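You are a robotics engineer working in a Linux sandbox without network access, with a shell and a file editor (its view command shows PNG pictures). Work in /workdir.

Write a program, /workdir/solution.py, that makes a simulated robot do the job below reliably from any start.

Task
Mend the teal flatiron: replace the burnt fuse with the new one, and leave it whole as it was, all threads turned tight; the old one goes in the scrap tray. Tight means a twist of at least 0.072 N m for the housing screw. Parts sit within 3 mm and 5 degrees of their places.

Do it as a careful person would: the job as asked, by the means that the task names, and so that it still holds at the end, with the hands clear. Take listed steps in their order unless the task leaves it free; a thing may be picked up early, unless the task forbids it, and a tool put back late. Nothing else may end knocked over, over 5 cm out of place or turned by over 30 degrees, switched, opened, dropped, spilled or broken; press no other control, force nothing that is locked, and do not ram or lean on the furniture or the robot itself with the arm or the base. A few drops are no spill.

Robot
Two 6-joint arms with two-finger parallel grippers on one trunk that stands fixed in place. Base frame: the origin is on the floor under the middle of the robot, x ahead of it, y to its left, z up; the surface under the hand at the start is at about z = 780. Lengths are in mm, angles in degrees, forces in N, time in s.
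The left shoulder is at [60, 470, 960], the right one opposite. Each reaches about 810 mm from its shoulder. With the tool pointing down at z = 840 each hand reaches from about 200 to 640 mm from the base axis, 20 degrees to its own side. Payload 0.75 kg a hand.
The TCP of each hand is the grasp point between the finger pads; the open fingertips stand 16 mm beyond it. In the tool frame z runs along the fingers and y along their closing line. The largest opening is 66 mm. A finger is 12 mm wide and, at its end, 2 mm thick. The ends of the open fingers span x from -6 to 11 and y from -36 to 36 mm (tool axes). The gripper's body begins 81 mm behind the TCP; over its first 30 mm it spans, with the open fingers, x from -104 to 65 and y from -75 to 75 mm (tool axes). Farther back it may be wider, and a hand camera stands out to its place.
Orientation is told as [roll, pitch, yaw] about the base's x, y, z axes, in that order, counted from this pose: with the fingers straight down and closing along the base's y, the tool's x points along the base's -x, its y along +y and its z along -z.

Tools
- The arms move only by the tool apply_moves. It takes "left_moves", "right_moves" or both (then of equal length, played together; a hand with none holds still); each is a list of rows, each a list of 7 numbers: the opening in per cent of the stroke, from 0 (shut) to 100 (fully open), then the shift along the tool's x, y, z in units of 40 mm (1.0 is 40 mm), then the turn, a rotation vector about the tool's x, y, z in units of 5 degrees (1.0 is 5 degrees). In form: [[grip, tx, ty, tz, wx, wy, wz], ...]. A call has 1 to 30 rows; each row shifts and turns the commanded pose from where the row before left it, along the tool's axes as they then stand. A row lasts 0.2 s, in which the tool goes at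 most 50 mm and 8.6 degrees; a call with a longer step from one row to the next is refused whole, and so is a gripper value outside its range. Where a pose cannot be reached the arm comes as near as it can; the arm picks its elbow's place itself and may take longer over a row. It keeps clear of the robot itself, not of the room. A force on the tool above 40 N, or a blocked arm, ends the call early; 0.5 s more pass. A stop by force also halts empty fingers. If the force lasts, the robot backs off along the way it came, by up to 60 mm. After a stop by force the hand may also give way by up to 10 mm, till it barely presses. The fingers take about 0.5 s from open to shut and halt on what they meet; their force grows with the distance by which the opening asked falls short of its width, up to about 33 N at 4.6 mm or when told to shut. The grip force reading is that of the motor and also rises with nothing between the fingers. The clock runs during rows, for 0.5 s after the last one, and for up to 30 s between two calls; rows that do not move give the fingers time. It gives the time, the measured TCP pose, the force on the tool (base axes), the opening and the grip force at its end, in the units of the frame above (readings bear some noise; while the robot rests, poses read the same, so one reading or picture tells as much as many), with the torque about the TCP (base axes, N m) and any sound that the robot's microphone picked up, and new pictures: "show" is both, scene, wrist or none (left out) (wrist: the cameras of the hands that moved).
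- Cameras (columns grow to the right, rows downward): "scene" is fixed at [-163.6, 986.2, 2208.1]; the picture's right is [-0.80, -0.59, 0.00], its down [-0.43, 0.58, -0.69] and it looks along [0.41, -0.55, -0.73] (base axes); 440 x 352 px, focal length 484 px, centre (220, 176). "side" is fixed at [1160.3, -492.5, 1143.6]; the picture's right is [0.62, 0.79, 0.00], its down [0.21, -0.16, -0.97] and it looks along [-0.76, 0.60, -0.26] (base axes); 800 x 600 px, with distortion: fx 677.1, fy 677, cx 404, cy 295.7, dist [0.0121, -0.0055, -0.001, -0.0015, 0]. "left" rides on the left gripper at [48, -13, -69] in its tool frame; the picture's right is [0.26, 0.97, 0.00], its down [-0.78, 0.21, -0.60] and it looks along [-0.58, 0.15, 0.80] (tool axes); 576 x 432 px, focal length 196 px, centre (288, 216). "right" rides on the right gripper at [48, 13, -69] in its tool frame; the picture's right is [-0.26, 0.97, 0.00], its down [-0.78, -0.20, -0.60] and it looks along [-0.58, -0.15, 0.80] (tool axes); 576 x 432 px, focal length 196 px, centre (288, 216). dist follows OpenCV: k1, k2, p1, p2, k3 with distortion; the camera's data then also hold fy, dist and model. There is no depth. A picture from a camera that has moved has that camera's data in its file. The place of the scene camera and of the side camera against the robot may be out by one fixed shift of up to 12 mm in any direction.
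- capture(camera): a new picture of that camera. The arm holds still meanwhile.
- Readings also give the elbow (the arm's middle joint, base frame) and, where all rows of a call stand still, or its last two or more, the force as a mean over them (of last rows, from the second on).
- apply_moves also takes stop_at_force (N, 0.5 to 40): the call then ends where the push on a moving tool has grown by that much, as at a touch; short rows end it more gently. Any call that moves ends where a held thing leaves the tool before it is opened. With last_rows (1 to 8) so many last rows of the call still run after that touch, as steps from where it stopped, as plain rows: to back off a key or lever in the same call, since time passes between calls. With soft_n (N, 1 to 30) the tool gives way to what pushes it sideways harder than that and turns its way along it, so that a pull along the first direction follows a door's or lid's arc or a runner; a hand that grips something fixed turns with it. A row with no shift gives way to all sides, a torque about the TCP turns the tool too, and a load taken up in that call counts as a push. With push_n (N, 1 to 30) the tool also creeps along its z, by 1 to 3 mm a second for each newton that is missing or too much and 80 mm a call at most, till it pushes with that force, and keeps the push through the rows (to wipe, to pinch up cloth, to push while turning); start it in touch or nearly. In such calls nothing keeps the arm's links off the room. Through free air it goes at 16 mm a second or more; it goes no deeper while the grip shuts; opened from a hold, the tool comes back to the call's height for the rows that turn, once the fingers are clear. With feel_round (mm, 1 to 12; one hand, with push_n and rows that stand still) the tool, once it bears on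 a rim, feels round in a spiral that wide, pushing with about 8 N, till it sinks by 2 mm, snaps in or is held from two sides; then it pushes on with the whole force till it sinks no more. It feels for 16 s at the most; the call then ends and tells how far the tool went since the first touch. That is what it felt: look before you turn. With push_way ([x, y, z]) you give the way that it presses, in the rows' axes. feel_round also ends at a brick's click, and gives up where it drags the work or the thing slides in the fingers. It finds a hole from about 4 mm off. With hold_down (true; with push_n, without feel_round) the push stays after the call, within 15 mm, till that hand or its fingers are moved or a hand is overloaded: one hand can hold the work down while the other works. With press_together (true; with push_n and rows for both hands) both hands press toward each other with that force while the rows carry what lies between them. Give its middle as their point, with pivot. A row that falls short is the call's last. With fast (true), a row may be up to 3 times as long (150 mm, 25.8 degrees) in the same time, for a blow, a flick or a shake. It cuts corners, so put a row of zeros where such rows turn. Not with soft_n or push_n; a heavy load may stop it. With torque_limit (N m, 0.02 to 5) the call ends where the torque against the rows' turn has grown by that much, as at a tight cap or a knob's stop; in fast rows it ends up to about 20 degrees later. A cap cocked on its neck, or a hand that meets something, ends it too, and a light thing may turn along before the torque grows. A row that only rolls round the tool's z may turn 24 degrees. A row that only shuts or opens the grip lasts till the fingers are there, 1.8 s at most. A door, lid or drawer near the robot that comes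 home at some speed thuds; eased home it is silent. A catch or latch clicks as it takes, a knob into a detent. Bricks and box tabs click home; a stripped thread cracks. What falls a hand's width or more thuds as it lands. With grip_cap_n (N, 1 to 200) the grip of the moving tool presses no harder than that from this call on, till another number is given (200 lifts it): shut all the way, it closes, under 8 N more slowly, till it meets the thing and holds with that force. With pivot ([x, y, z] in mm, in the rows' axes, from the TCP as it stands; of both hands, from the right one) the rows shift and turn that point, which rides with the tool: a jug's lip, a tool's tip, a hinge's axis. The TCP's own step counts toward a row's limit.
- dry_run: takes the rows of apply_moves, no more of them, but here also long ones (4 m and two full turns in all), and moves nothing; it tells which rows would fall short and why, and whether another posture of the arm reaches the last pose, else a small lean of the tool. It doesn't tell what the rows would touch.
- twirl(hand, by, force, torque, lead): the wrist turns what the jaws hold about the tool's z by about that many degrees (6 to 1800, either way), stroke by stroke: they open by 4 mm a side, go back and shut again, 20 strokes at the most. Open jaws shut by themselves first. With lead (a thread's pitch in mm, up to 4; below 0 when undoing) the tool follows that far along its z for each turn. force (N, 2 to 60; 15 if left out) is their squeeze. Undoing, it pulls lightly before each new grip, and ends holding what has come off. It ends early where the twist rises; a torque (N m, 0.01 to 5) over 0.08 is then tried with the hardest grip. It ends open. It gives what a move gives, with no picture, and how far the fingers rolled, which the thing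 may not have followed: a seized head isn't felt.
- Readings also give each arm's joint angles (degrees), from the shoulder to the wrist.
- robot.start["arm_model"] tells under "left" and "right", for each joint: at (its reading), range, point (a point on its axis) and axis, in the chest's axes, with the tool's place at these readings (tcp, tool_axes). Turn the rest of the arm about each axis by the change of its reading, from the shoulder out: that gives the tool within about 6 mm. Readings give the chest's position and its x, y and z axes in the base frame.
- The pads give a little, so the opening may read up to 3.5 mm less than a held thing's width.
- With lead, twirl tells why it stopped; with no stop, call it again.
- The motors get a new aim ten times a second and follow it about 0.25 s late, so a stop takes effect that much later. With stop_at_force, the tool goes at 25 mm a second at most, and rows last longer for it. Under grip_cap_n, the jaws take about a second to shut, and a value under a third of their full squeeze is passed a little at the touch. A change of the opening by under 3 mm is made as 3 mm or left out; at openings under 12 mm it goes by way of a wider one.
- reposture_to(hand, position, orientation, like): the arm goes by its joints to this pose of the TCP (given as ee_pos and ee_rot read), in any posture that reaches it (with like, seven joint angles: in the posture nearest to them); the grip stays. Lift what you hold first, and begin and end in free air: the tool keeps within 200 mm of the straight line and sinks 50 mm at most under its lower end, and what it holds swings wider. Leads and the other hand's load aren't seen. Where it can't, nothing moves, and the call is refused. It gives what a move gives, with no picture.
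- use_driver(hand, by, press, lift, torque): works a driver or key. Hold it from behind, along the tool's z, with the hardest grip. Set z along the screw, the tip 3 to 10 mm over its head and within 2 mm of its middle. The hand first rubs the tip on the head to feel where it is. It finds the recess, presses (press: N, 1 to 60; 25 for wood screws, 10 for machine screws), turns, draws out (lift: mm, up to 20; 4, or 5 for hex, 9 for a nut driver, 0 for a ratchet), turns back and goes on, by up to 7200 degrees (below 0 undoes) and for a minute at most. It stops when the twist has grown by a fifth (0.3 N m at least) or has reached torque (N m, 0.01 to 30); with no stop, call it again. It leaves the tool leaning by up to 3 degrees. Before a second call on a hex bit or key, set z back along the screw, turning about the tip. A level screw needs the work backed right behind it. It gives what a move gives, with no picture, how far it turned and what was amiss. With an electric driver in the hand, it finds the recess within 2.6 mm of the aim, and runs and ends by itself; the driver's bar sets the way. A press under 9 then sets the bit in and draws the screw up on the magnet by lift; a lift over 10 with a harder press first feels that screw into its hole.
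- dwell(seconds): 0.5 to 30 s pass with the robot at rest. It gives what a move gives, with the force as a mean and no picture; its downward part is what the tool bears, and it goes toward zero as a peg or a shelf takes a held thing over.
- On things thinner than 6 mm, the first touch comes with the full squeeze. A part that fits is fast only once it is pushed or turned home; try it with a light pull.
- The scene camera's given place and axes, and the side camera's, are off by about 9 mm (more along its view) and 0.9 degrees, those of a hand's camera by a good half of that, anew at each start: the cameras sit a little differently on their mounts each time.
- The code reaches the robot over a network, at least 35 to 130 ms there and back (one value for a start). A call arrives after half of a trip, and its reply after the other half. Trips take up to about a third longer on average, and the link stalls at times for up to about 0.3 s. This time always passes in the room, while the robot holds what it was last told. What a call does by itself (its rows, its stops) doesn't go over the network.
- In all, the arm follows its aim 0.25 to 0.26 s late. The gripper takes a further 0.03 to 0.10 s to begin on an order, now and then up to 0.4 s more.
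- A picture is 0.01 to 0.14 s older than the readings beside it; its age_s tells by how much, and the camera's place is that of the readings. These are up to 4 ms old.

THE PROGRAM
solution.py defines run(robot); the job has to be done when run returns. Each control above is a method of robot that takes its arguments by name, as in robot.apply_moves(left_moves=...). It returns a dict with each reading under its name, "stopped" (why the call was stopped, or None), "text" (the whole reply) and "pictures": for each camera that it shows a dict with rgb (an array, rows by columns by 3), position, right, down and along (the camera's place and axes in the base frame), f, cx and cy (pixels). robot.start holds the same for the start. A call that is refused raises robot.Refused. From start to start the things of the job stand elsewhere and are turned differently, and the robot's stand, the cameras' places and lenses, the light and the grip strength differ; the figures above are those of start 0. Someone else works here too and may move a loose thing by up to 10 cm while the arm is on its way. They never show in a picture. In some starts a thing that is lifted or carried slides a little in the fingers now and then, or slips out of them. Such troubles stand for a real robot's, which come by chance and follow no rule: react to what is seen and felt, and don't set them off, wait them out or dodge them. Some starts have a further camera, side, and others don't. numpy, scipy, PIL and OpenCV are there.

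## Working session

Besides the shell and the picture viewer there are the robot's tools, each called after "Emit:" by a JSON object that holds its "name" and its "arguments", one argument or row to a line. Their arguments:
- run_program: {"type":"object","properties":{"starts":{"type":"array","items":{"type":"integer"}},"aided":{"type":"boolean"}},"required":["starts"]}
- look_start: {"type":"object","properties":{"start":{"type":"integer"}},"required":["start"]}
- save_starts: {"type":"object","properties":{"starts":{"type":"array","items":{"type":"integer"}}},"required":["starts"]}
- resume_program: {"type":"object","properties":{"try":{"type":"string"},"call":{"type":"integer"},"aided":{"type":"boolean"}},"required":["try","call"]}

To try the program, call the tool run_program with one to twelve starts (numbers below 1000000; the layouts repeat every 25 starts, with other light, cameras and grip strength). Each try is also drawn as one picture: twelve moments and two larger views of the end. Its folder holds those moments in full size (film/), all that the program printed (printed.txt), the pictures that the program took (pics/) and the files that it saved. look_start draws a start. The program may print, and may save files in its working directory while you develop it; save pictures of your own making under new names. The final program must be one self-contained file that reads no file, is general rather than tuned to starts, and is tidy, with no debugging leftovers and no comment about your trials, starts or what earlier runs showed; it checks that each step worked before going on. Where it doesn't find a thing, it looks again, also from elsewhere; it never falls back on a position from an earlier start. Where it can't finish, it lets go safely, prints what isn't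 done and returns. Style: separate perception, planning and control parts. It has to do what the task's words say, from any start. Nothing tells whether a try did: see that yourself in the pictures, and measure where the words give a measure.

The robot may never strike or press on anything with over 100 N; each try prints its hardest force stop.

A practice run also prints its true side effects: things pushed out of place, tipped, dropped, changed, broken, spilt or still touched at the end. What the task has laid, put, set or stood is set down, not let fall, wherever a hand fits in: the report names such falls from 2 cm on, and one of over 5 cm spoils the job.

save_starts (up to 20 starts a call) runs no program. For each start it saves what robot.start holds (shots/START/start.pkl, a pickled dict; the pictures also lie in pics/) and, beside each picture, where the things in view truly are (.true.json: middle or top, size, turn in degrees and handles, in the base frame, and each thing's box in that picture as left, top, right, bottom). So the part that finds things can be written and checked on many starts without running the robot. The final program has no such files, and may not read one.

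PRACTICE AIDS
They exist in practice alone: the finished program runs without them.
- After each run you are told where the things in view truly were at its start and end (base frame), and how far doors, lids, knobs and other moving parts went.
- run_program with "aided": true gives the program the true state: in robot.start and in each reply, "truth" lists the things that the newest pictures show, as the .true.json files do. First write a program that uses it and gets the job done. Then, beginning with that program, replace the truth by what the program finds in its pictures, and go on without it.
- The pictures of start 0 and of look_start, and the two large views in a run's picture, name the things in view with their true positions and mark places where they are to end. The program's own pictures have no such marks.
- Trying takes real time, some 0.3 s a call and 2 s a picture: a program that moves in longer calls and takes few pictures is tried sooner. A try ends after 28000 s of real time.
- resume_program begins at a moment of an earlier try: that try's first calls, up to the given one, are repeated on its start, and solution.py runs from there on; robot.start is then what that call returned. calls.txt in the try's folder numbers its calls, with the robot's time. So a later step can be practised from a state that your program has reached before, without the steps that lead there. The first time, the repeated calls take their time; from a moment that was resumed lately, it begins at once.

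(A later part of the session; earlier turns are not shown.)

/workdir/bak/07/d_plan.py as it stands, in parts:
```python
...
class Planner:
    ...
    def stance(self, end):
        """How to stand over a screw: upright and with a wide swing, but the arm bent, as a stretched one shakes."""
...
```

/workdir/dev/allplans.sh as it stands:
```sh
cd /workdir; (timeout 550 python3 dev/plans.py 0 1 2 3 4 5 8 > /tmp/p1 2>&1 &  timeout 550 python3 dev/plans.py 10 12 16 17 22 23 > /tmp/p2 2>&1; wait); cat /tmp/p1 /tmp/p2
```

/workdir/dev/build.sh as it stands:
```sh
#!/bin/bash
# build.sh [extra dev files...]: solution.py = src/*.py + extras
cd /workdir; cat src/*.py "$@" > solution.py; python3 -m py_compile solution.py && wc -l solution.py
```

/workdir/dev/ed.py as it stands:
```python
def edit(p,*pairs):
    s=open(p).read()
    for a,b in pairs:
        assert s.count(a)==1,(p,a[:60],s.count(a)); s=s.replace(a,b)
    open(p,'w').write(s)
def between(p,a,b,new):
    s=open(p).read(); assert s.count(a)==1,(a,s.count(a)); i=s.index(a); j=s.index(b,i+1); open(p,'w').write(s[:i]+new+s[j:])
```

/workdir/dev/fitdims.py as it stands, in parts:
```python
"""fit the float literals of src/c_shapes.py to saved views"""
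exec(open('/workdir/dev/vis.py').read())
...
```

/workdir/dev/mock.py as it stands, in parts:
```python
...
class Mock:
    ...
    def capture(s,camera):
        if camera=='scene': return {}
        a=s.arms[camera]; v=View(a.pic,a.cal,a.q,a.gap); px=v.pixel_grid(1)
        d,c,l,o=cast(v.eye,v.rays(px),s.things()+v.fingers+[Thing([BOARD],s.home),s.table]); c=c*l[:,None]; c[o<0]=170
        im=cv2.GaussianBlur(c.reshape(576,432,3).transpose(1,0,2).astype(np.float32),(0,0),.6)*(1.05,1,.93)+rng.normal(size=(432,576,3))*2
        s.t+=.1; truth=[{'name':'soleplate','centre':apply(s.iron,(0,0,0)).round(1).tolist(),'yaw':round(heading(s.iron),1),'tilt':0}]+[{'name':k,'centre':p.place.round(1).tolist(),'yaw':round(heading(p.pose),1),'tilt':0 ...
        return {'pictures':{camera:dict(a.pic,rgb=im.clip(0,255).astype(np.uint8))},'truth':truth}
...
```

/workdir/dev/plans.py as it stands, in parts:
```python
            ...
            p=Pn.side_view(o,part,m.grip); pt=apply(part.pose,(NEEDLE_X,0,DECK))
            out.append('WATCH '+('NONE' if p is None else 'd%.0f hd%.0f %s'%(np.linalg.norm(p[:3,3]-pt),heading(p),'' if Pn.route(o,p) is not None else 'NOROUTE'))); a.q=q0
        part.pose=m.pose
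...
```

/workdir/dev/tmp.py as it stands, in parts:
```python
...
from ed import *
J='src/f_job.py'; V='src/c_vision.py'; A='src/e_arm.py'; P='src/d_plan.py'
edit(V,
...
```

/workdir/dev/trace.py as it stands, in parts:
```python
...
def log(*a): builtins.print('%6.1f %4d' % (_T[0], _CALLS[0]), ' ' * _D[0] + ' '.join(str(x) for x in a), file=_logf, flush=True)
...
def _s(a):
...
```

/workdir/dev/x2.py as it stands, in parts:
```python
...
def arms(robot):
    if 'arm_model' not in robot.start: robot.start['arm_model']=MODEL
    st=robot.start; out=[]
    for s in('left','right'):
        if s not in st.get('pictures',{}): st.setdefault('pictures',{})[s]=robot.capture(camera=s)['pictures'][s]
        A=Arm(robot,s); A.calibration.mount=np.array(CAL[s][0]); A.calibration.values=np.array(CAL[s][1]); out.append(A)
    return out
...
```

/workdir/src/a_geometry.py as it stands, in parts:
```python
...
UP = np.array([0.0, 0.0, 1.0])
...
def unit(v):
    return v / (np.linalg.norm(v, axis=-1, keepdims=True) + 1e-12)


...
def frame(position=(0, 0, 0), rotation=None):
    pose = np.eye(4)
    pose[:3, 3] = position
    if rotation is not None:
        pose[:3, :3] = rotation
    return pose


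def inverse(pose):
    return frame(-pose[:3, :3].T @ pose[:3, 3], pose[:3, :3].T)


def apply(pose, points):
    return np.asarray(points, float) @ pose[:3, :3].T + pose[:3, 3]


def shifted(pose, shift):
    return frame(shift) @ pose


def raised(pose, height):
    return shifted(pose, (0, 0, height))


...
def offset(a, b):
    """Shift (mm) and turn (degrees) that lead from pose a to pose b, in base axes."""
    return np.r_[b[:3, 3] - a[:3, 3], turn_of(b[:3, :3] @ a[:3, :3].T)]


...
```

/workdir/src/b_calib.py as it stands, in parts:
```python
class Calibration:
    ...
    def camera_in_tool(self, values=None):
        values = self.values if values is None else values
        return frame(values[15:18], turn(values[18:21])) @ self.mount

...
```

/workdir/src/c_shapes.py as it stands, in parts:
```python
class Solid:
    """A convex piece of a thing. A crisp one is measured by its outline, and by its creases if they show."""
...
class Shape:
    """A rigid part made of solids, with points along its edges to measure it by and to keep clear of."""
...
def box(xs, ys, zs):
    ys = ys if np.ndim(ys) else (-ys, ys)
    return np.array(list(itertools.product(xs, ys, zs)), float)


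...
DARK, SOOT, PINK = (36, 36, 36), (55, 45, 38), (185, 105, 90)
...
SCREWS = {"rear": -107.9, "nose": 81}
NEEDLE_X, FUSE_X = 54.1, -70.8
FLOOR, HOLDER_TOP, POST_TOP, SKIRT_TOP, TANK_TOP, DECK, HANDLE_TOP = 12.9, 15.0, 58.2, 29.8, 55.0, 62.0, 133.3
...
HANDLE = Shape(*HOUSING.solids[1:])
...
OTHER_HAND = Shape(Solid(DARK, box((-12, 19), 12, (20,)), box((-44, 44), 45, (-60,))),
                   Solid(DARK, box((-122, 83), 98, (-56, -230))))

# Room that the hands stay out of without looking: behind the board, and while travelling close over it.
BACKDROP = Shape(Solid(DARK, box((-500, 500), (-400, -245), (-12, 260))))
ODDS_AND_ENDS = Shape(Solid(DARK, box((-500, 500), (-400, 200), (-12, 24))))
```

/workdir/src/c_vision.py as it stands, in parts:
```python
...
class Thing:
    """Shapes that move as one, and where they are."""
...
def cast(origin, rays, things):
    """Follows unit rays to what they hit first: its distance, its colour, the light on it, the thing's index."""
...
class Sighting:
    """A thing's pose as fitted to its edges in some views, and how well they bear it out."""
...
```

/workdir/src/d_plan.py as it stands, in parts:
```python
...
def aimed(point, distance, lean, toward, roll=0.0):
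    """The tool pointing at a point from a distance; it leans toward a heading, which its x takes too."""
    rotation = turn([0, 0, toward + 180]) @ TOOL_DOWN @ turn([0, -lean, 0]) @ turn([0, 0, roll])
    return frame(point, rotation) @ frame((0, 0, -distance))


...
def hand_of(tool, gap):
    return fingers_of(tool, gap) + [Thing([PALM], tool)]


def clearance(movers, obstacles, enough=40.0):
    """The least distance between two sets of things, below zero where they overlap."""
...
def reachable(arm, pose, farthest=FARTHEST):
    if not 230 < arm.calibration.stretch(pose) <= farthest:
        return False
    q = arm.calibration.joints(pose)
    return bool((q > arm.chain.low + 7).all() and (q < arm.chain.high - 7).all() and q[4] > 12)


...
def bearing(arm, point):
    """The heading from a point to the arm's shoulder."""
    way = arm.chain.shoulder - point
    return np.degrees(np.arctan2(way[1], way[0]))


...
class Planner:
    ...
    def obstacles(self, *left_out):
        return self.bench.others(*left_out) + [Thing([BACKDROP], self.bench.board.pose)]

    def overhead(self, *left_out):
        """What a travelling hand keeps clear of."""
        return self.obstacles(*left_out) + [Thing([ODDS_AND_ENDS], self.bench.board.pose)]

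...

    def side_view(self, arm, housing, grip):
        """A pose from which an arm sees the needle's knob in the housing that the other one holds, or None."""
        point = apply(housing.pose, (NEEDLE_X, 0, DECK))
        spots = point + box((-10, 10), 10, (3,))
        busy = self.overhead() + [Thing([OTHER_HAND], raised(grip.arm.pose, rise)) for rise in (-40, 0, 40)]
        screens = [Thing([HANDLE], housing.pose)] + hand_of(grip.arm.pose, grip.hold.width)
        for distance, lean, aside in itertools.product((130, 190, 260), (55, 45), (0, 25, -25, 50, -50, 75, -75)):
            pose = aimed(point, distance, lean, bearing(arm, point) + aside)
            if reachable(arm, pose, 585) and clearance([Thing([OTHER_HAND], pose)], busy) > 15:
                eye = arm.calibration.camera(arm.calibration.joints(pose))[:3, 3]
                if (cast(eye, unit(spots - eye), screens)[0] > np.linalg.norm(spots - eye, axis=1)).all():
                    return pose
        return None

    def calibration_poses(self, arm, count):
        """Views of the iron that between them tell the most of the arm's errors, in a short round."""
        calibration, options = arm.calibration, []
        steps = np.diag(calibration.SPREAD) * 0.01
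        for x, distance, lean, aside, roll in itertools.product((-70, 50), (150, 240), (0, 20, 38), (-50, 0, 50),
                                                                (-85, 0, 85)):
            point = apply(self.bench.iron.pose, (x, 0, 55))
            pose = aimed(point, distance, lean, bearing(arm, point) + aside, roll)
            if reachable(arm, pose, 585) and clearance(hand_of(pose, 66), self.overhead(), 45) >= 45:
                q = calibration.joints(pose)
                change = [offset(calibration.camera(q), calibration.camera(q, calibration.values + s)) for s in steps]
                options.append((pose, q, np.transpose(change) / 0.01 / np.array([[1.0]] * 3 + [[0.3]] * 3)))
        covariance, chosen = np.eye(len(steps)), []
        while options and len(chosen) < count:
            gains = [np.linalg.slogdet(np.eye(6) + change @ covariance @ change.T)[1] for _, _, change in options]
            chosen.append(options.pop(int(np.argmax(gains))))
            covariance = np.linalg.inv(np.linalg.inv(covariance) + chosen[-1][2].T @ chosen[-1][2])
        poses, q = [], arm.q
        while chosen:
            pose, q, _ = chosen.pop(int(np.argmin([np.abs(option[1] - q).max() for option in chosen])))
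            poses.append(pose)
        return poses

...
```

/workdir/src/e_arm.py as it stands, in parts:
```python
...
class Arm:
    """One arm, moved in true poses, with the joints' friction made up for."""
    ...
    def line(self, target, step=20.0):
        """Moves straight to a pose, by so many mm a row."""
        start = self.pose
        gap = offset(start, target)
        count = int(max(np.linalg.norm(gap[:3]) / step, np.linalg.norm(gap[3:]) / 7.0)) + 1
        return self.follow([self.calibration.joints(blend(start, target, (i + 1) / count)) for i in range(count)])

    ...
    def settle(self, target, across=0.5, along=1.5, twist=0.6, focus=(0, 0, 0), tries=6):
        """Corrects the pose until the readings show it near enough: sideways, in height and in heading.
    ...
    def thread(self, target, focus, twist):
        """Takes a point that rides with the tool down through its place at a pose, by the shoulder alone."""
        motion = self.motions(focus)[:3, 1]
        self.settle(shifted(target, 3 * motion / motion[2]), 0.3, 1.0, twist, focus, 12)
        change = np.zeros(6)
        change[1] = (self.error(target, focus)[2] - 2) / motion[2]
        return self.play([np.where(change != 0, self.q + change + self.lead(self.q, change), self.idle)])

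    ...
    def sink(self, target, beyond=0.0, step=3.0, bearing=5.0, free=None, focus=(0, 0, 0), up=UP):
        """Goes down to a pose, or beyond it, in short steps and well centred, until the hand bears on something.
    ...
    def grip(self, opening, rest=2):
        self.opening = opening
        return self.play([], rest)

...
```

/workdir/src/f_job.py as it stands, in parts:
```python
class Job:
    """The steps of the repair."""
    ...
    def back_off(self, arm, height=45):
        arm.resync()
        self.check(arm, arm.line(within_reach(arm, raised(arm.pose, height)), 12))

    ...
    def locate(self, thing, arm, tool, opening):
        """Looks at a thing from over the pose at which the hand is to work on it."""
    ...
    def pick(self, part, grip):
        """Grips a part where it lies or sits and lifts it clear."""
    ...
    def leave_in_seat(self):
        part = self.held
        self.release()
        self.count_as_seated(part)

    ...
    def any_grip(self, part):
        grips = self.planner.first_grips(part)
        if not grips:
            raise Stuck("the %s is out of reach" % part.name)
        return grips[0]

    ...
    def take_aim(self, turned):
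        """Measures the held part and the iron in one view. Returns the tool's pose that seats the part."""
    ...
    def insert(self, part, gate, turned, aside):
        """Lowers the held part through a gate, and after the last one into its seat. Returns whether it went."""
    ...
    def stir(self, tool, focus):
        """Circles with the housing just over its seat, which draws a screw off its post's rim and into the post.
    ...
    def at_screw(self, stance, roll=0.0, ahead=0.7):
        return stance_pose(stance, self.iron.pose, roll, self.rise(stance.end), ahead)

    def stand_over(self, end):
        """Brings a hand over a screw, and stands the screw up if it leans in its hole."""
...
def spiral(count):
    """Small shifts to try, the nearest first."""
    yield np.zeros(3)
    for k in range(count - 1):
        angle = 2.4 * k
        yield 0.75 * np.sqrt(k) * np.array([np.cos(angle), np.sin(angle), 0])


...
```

View /workdir/v/m.png

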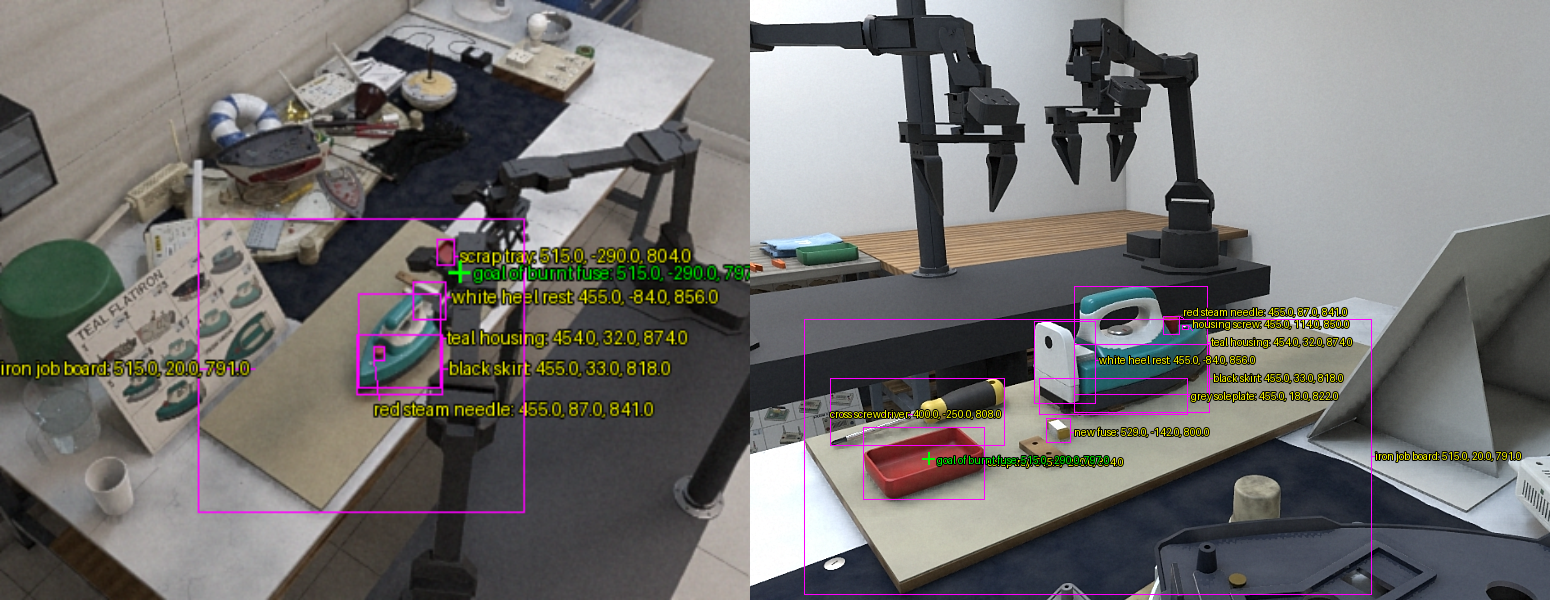

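```bash
cd /workdir; cat > /tmp/ed3.py <<'EOF'
import sys; sys.path.insert(0,'dev')
from ed import *
between('src/d_plan.py','    def side_view(self','    def calibration_poses','''    def side_view(self, arm, housing, grip):
        """A pose from which an arm sees the needle's knob in the housing that the other one holds, or None."""
        point, mount = apply(housing.pose, (NEEDLE_X, 0, DECK + 3)), arm.calibration.camera_in_tool()[:3, 3]
        busy = self.overhead() + [Thing([OTHER_HAND], raised(grip.arm.pose, rise)) for rise in (-40, 0, 40)]
        screens = [Thing([HANDLE], housing.pose)] + hand_of(grip.arm.pose, grip.hold.width)
        for distance, aside in itertools.product((200, 250, 300, 350), sorted(range(-60, 61, 8), key=abs)):
            toward = bearing(arm, point) + aside
            eye = aimed(point, distance, 66, toward)[:3, 3]
            spots = point + np.outer((-10, 10), unit(np.cross(UP, eye - point)))
            if (cast(eye, unit(spots - eye), screens)[0] < distance).any():
                continue
            for lean, turned in itertools.product((45, 60, 30), (0, 20, 38)):
                pose = aimed(eye, 0, lean, toward - np.sign(aside) * turned) @ frame(-mount)
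                if reachable(arm, pose, 585) and clearance([Thing([OTHER_HAND], pose)], busy) > 15:
                    return pose
        return None

''')
edit('src/d_plan.py',('''        return self.obstacles(*left_out) + [Thing([ODDS_AND_ENDS], self.bench.board.pose)]''',
'''        return self.obstacles(*left_out) + [Thing([ODDS_AND_ENDS], self.bench.board.pose), Thing([TRUNK], np.eye(4))]'''))
edit('src/c_shapes.py',('''# Room that the hands stay out of without looking: behind the board, and while travelling close over it.
''','''# Room that the hands stay out of without looking: behind the board, close over it while travelling, and the robot.
TRUNK = Shape(Solid(DARK, box((-150, 20), 70, (800, 1400))))
'''))
EOF
python3 /tmp/ed3.py; sed -i "s/'d%.0f hd%.0f %s'%(np.linalg.norm(p\[:3,3\]-pt),heading(p),/'d%.0f hd%.0f wr%s %s'%(np.linalg.norm(p[:3,3]-pt),heading(p),apply(p,(0,0,-200)).round(),/" dev/plans.py; bash dev/build.sh dev/trace.py; time bash dev/allplans.sh | grep -o '^[0-9]* \[[^]]*\]\|WATCH[^|]*' | paste - -
```

```text
2474 solution.py
0 [455  33]	WATCH d183 hd-177 wr[ 138.   60. 1105.]  
1 [405 -17]	WATCH NONE 
2 [355 -17]	WATCH NONE 
3 [455  84]	WATCH d222 hd-167 wr[ 133.   51. 1145.]  
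4 [405  33]	WATCH NONE 
5 [355 133]	WATCH NONE 
8 [505 133]	WATCH d232 hd-160 wr[ 167.   52. 1125.]  
10 [355  33]	WATCH NONE 
12 [405 133]	WATCH NONE 
16 [405  83]	WATCH NONE 
17 [455 133]	WATCH NONE 
22 [505 183]	WATCH d282 hd-120 wr[ 190.   61. 1165.]  
23 [355  84]	WATCH NONE 
real	1m25.604s
user	2m19.194s
sys	0m1.381s
```

```bash
cd /workdir; sed -i 's/TRUNK = Shape(Solid(DARK, box((-150, 20), 70, (800, 1400))))/TRUNK = Shape(Solid(DARK, box((-200, -100), 50, (840, 1400))))/' src/c_shapes.py; bash dev/build.sh dev/trace.py; time bash dev/allplans.sh | grep -o '^[0-9]* \[[^]]*\]\|WATCH[^|]*' | paste - -
```

```text
2474 solution.py
0 [455  33]	WATCH d183 hd-177 wr[ 138.   60. 1105.]  
1 [405 -17]	WATCH d183 hd-176 wr[  89.    4. 1105.]  
2 [355 -17]	WATCH d183 hd-172 wr[  42.  -19. 1105.]  
3 [455  84]	WATCH d232 hd-159 wr[ 120.   -4. 1125.]  
4 [405  33]	WATCH d183 hd-174 wr[  90.   40. 1105.]  
5 [355 133]	WATCH d232 hd-158 wr[  22.   40. 1125.]  
8 [505 133]	WATCH d232 hd-160 wr[ 167.   52. 1125.]  
10 [355  33]	WATCH d183 hd-178 wr[  38.   63. 1104.]  
12 [405 133]	WATCH d232 hd-162 wr[  64.   61. 1125.]  
16 [405  83]	WATCH d232 hd-156 wr[  79.  -25. 1124.]  
17 [455 133]	WATCH d232 hd-157 wr[ 125.   34. 1125.]  
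22 [505 183]	WATCH d282 hd-120 wr[ 190.   61. 1165.]  
23 [355  84]	WATCH d232 hd-160 wr[  18.    1. 1125.]  
real	1m27.142s
user	2m24.847s
sys	0m1.305s
```

```bash
cd /workdir; cat > dev/e48.py <<'EOF'

# experiment: gates of the housing (needle watched, screws stirred), cure by pinching
_LIMIT = 3900
def truth(J, *names, quiet=False):
    T = J.arms[0].robot.capture(camera='scene').get('truth') or []
    T = [t for t in T if any(n in t['name'] for n in names) and 'driver' not in t['name'] and 'centre' in t and t['centre'][0] < 760]
    T.sort(key=lambda t: (t['name'].split()[-1], t['centre'][1]))
    s = ' | '.join('%s %s t%s' % (t['name'].split()[-1][:4], [round(x) for x in t['centre']], t.get('tilt')) for t in T)
    if not quiet: log('TRUE', s)
    return T
def screws(J):
    T = truth(J, 'screw', 'teal housing', 'soleplate'); S = [t for t in T if 'screw' in t['name']]
    return ' '.join('%.0f/%s' % (t['centre'][2], t.get('tilt')) for t in S), len(S) == 2 and all(t['centre'][2] < 856.2 and (t.get('tilt') or 0) < 21 for t in S)
def screw_truth(J, end):
    at = apply(J.iron.pose, (SCREWS[end], 0, DECK)); T = [t for t in truth(J, 'screw') if np.linalg.norm(np.array(t['centre'])[:2] - at[:2]) < 30 and t['centre'][2] > 845]
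    return '%.0f/%s' % (T[0]['centre'][2], T[0].get('tilt')) if T else None
_su = Job.stand_up
def _su2(self, stance, leaning):
    t0 = screw_truth(self, stance.end); ahead = unit(self.at_screw(stance)[:3, 0] * (1, 1, 0))
    _su(self, stance, leaning); t1 = screw_truth(self, stance.end)
    log('CURE', stance.end, 'lean', stance.lean, 'along %.1f across %.1f' % (leaning @ ahead, np.cross(ahead, leaning)[2]), 'tilt', t0, '->', t1)
Job.stand_up = _su2
def _dir(r):
    a = _RNG.uniform(0, 6.283); return r * np.array([np.cos(a), np.sin(a), 0])
def placed(J, part):
    v = VIEWS_[-1]; rest = Thing([s for s in J.iron.shapes if s not in part.shapes], J.iron.pose)
    s = Sighting([v], Thing(part.shapes, J.iron.pose), [rest, J.bench.board], (3, 3, 3, 2, 2, 2)); r = Sighting([v], rest, [Thing(part.shapes, J.iron.pose), J.bench.board], (3, 3, 0.5, .3, .3, 2))
    log('PLACED', part.name, offset(r.pose, s.pose), 'q %.2f %.2f n %d %d' % (s.quality, r.quality, s.count, r.count))
VIEWS_ = []; _v3 = Arm.view
def _view3(self):
    VIEWS_[:] = [_v3(self)]; return VIEWS_[0]
Arm.view = _view3
def cycle(J, trials, dirty):
    housing = J.parts['housing']; eye = np.eye(4); ngate, sgate = housing.gates
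    if housing not in J.bench.loose: log('BEFORE', screws(J))
    J.pick(housing, J.any_grip(housing)); arm = J.grip.arm; truth(J, 'screw', 'teal housing', 'needle')
    for aside in ([_dir(5.0)] if trials else []) + list(spiral(8)):
        went = J.insert(housing, ngate, eye, aside); T = {t['name'].split()[-1]: t['centre'][2] for t in truth(J, 'needle', 'teal housing')}
        log('NEEDLE aside %.1f went %s' % (np.linalg.norm(aside), went), 'push', T.get('needle', 0) - T.get('housing', 0) + 33 if went else '')
        if went: break
    for k in range(trials + 3):
        last = k >= trials; d = _dir(0 if last and not dirty else _RNG.choice([1.3, 2.0]) if dirty or k % 3 else 0)
        tool = shifted(J.take_aim(eye), d); focus = apply(inverse(J.grip.pose), sgate.point)
        if arm.pose[2, 3] - tool[2, 3] > sgate.height + 8: arm.line(raised(tool, sgate.height + 7), 4)
        arm.thread(raised(tool, sgate.height), focus, 0.25); bears = arm.sink(raised(tool, 2.8), step=2, focus=focus); a = screws(J)
        if last and dirty: tool = shifted(tool, -d); break
        tool = shifted(tool, -d); p = J.iron.pose; c = _CALLS[0]
        stirred = J.stir(raised(tool, 2.8), focus); tool = J.take_aim(eye); arm.settle(raised(tool, 2.8), 0.4, 0.8, 0.3, focus); b = screws(J)
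        log('GATE aside %.1f' % np.linalg.norm(d), _s(bears), a, '->', b, stirred, 'iron moved', offset(p, J.iron.pose)[[0, 1, 5]], 'calls', _CALLS[0] - c)
        if last and b[1]: break
        if k < trials + 2:
            for h in (4.5, 6, 8, 10): arm.settle(raised(tool, h), 0.6, 1.0, tries=2)
            arm.line(raised(tool, sgate.height + 9), 4)
    arm.sink(tool, beyond=4.0, bearing=6, focus=focus); tool = arm.pose; J.leave_in_seat(); J.locate(J.iron, arm, tool, 46); placed(J, housing); log('SEATED', screws(J))
_st48 = Job.steps
def _st48b(self):
    global _RNG
    _RNG = np.random.default_rng(self.n); J = self; S = _st48(self)
    def cure(end):
        t = screw_truth(J, end)
        if t is None or not t.startswith('855'):
            for _ in range(2):
                try: J.back_off(J.stand_over(end).arm, 25); break
                except Mishap: pass
            log('RESULT', end, t, '->', screw_truth(J, end))
    cy = lambda trials, dirty: [('c', lambda: (log('== cycle wall %.0f' % (time.time() - _W)), cycle(J, trials, dirty))), ('n', lambda: cure('nose')), ('r', lambda: cure('rear'))]
    return S[:5] + cy(5, False) + (cy(0, True) * 3 + cy(3, False)) * 10
Job.steps = _st48b
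EOF
grep -n "EXTRA" dev/mock.py | head -3; EXTRA=/workdir/dev/e48.py timeout 420 python3 dev/mock.py 5 > /tmp/m5 2>&1 & EXTRA= timeout 420 python3 dev/mock.py 8 > /tmp/m8 2>&1; wait; tail -5 /tmp/m5 /tmp/m8; grep -e '==' -e '\*\*' -e GATE -e NEEDLE -e PLACED -e knob mock/5/log.txt | cut -c1-200 | tail -30;  grep -e '== end' -e '\*\*' -e knob -e MOCK mock/8/log.txt | cut -c1-200 | tail
```

```text
5:for _f in sorted(glob.glob('/workdir/src/*.py'))+['/workdir/dev/trace.py']+os.environ.get('EXTRA','').split(): exec(compile(open(_f).read(),_f,'exec'))
1720.3 1296 NEEDLE aside 0.0 went True push 33
1750.1 1317 PLACED housing [ 0.  -0.1 -0.  -0.1 -0.  -0. ] q 0.97 0.00 n 200 0
1781.6 1343 == cycle wall 326
1828.0 1375   knob -2.0
1832.1 1380   knob -2.5
1832.1 1381 NEEDLE aside 0.0 went True push 33
1860.9 1401 PLACED housing [ 0.  -0.   0.  -0.1 -0.  -0. ] q 0.98 0.00 n 199 0
1892.4 1427 == cycle wall 348
1939.0 1459   knob -2.5
1942.3 1463 NEEDLE aside 5.0 went False push 
1945.6 1468   knob -2.5
1948.7 1472   knob -2.5
1948.7 1473 NEEDLE aside 0.0 went True push 33
1968.6 1496 GATE aside 0.0 [0.63,False] ('', False) -> ('', False) True iron moved [0. 0. 0.] calls 17
1995.0 1526 GATE aside 1.3 [0.12,False] ('', False) -> ('', False) True iron moved [0. 0. 0.] calls 17
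2021.4 1556 GATE aside 2.0 [0.80,False] ('', False) -> ('', False) True iron moved [0. 0. 0.] calls 18
2046.8 1585 GATE aside 0.0 [-0.11,False] ('', False) -> ('', False) True iron moved [0. 0. 0.] calls 17
2069.2 1611 GATE aside 0.0 [0.14,False] ('', False) -> ('', False) True iron moved [0. 0. 0.] calls 15
2093.6 1639 GATE aside 0.0 [0.24,False] ('', False) -> ('', False) True iron moved [0. 0. 0.] calls 16
2117.6 1653 PLACED housing [ 0.  -0.1  0.  -0.1 -0.  -0. ] q 0.97 0.00 n 196 0
2149.1 1679 == cycle wall 385
2196.5 1712   knob -2.5
2199.6 1716   knob -2.5
2199.6 1717 NEEDLE aside 0.0 went True push 33
2229.4 1738 PLACED housing [ 0.  -0.   0.  -0.1 -0.  -0. ] q 0.98 0.00 n 195 0
2260.9 1764 == cycle wall 403
2307.3 1796   knob -2.0
2311.4 1801   knob -2.5
2311.4 1802 NEEDLE aside 0.0 went True push 33
2342.2 1824 PLACED housing [ 0.1 -0.1  0.  -0.1 -0.  -0. ] q 0.97 0.00 n 197 0
1161.5  654      MOCK grasp tank [-0.  0.  0.]
1185.2  674   MOCK release tank fall 0.0 seated
1204.1  690      MOCK grasp housing [0.2 0.  0.3]
1229.0  702   knob 0.5
1235.1  709   knob 0.0
1262.8  739   MOCK release housing fall 0.0 seated
1972.7 1060      MOCK grasp heel rest [0.5 0.2 0.9]
1997.0 1079   MOCK release heel rest fall -0.0 seated
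2011.3 1087 == end wall 275
2011.3 1087 MOCK end {'heel rest': True, 'housing': True, 'tank': True, 'skirt': True, 'burnt fuse': False, 'new fuse': True, 'needle': True} {'rear': np.float64(-13.0), 'nose': np.float64(-12.9539106tail: option used in invalid context -- 5
```

```bash
cd /workdir; cat /tmp/m5 /tmp/m8 | tail -n 5; mkdir -p bak/08; cp src/* bak/08/; bash dev/build.sh dev/trace.py dev/e48.py
```

```text
2542 solution.py
```

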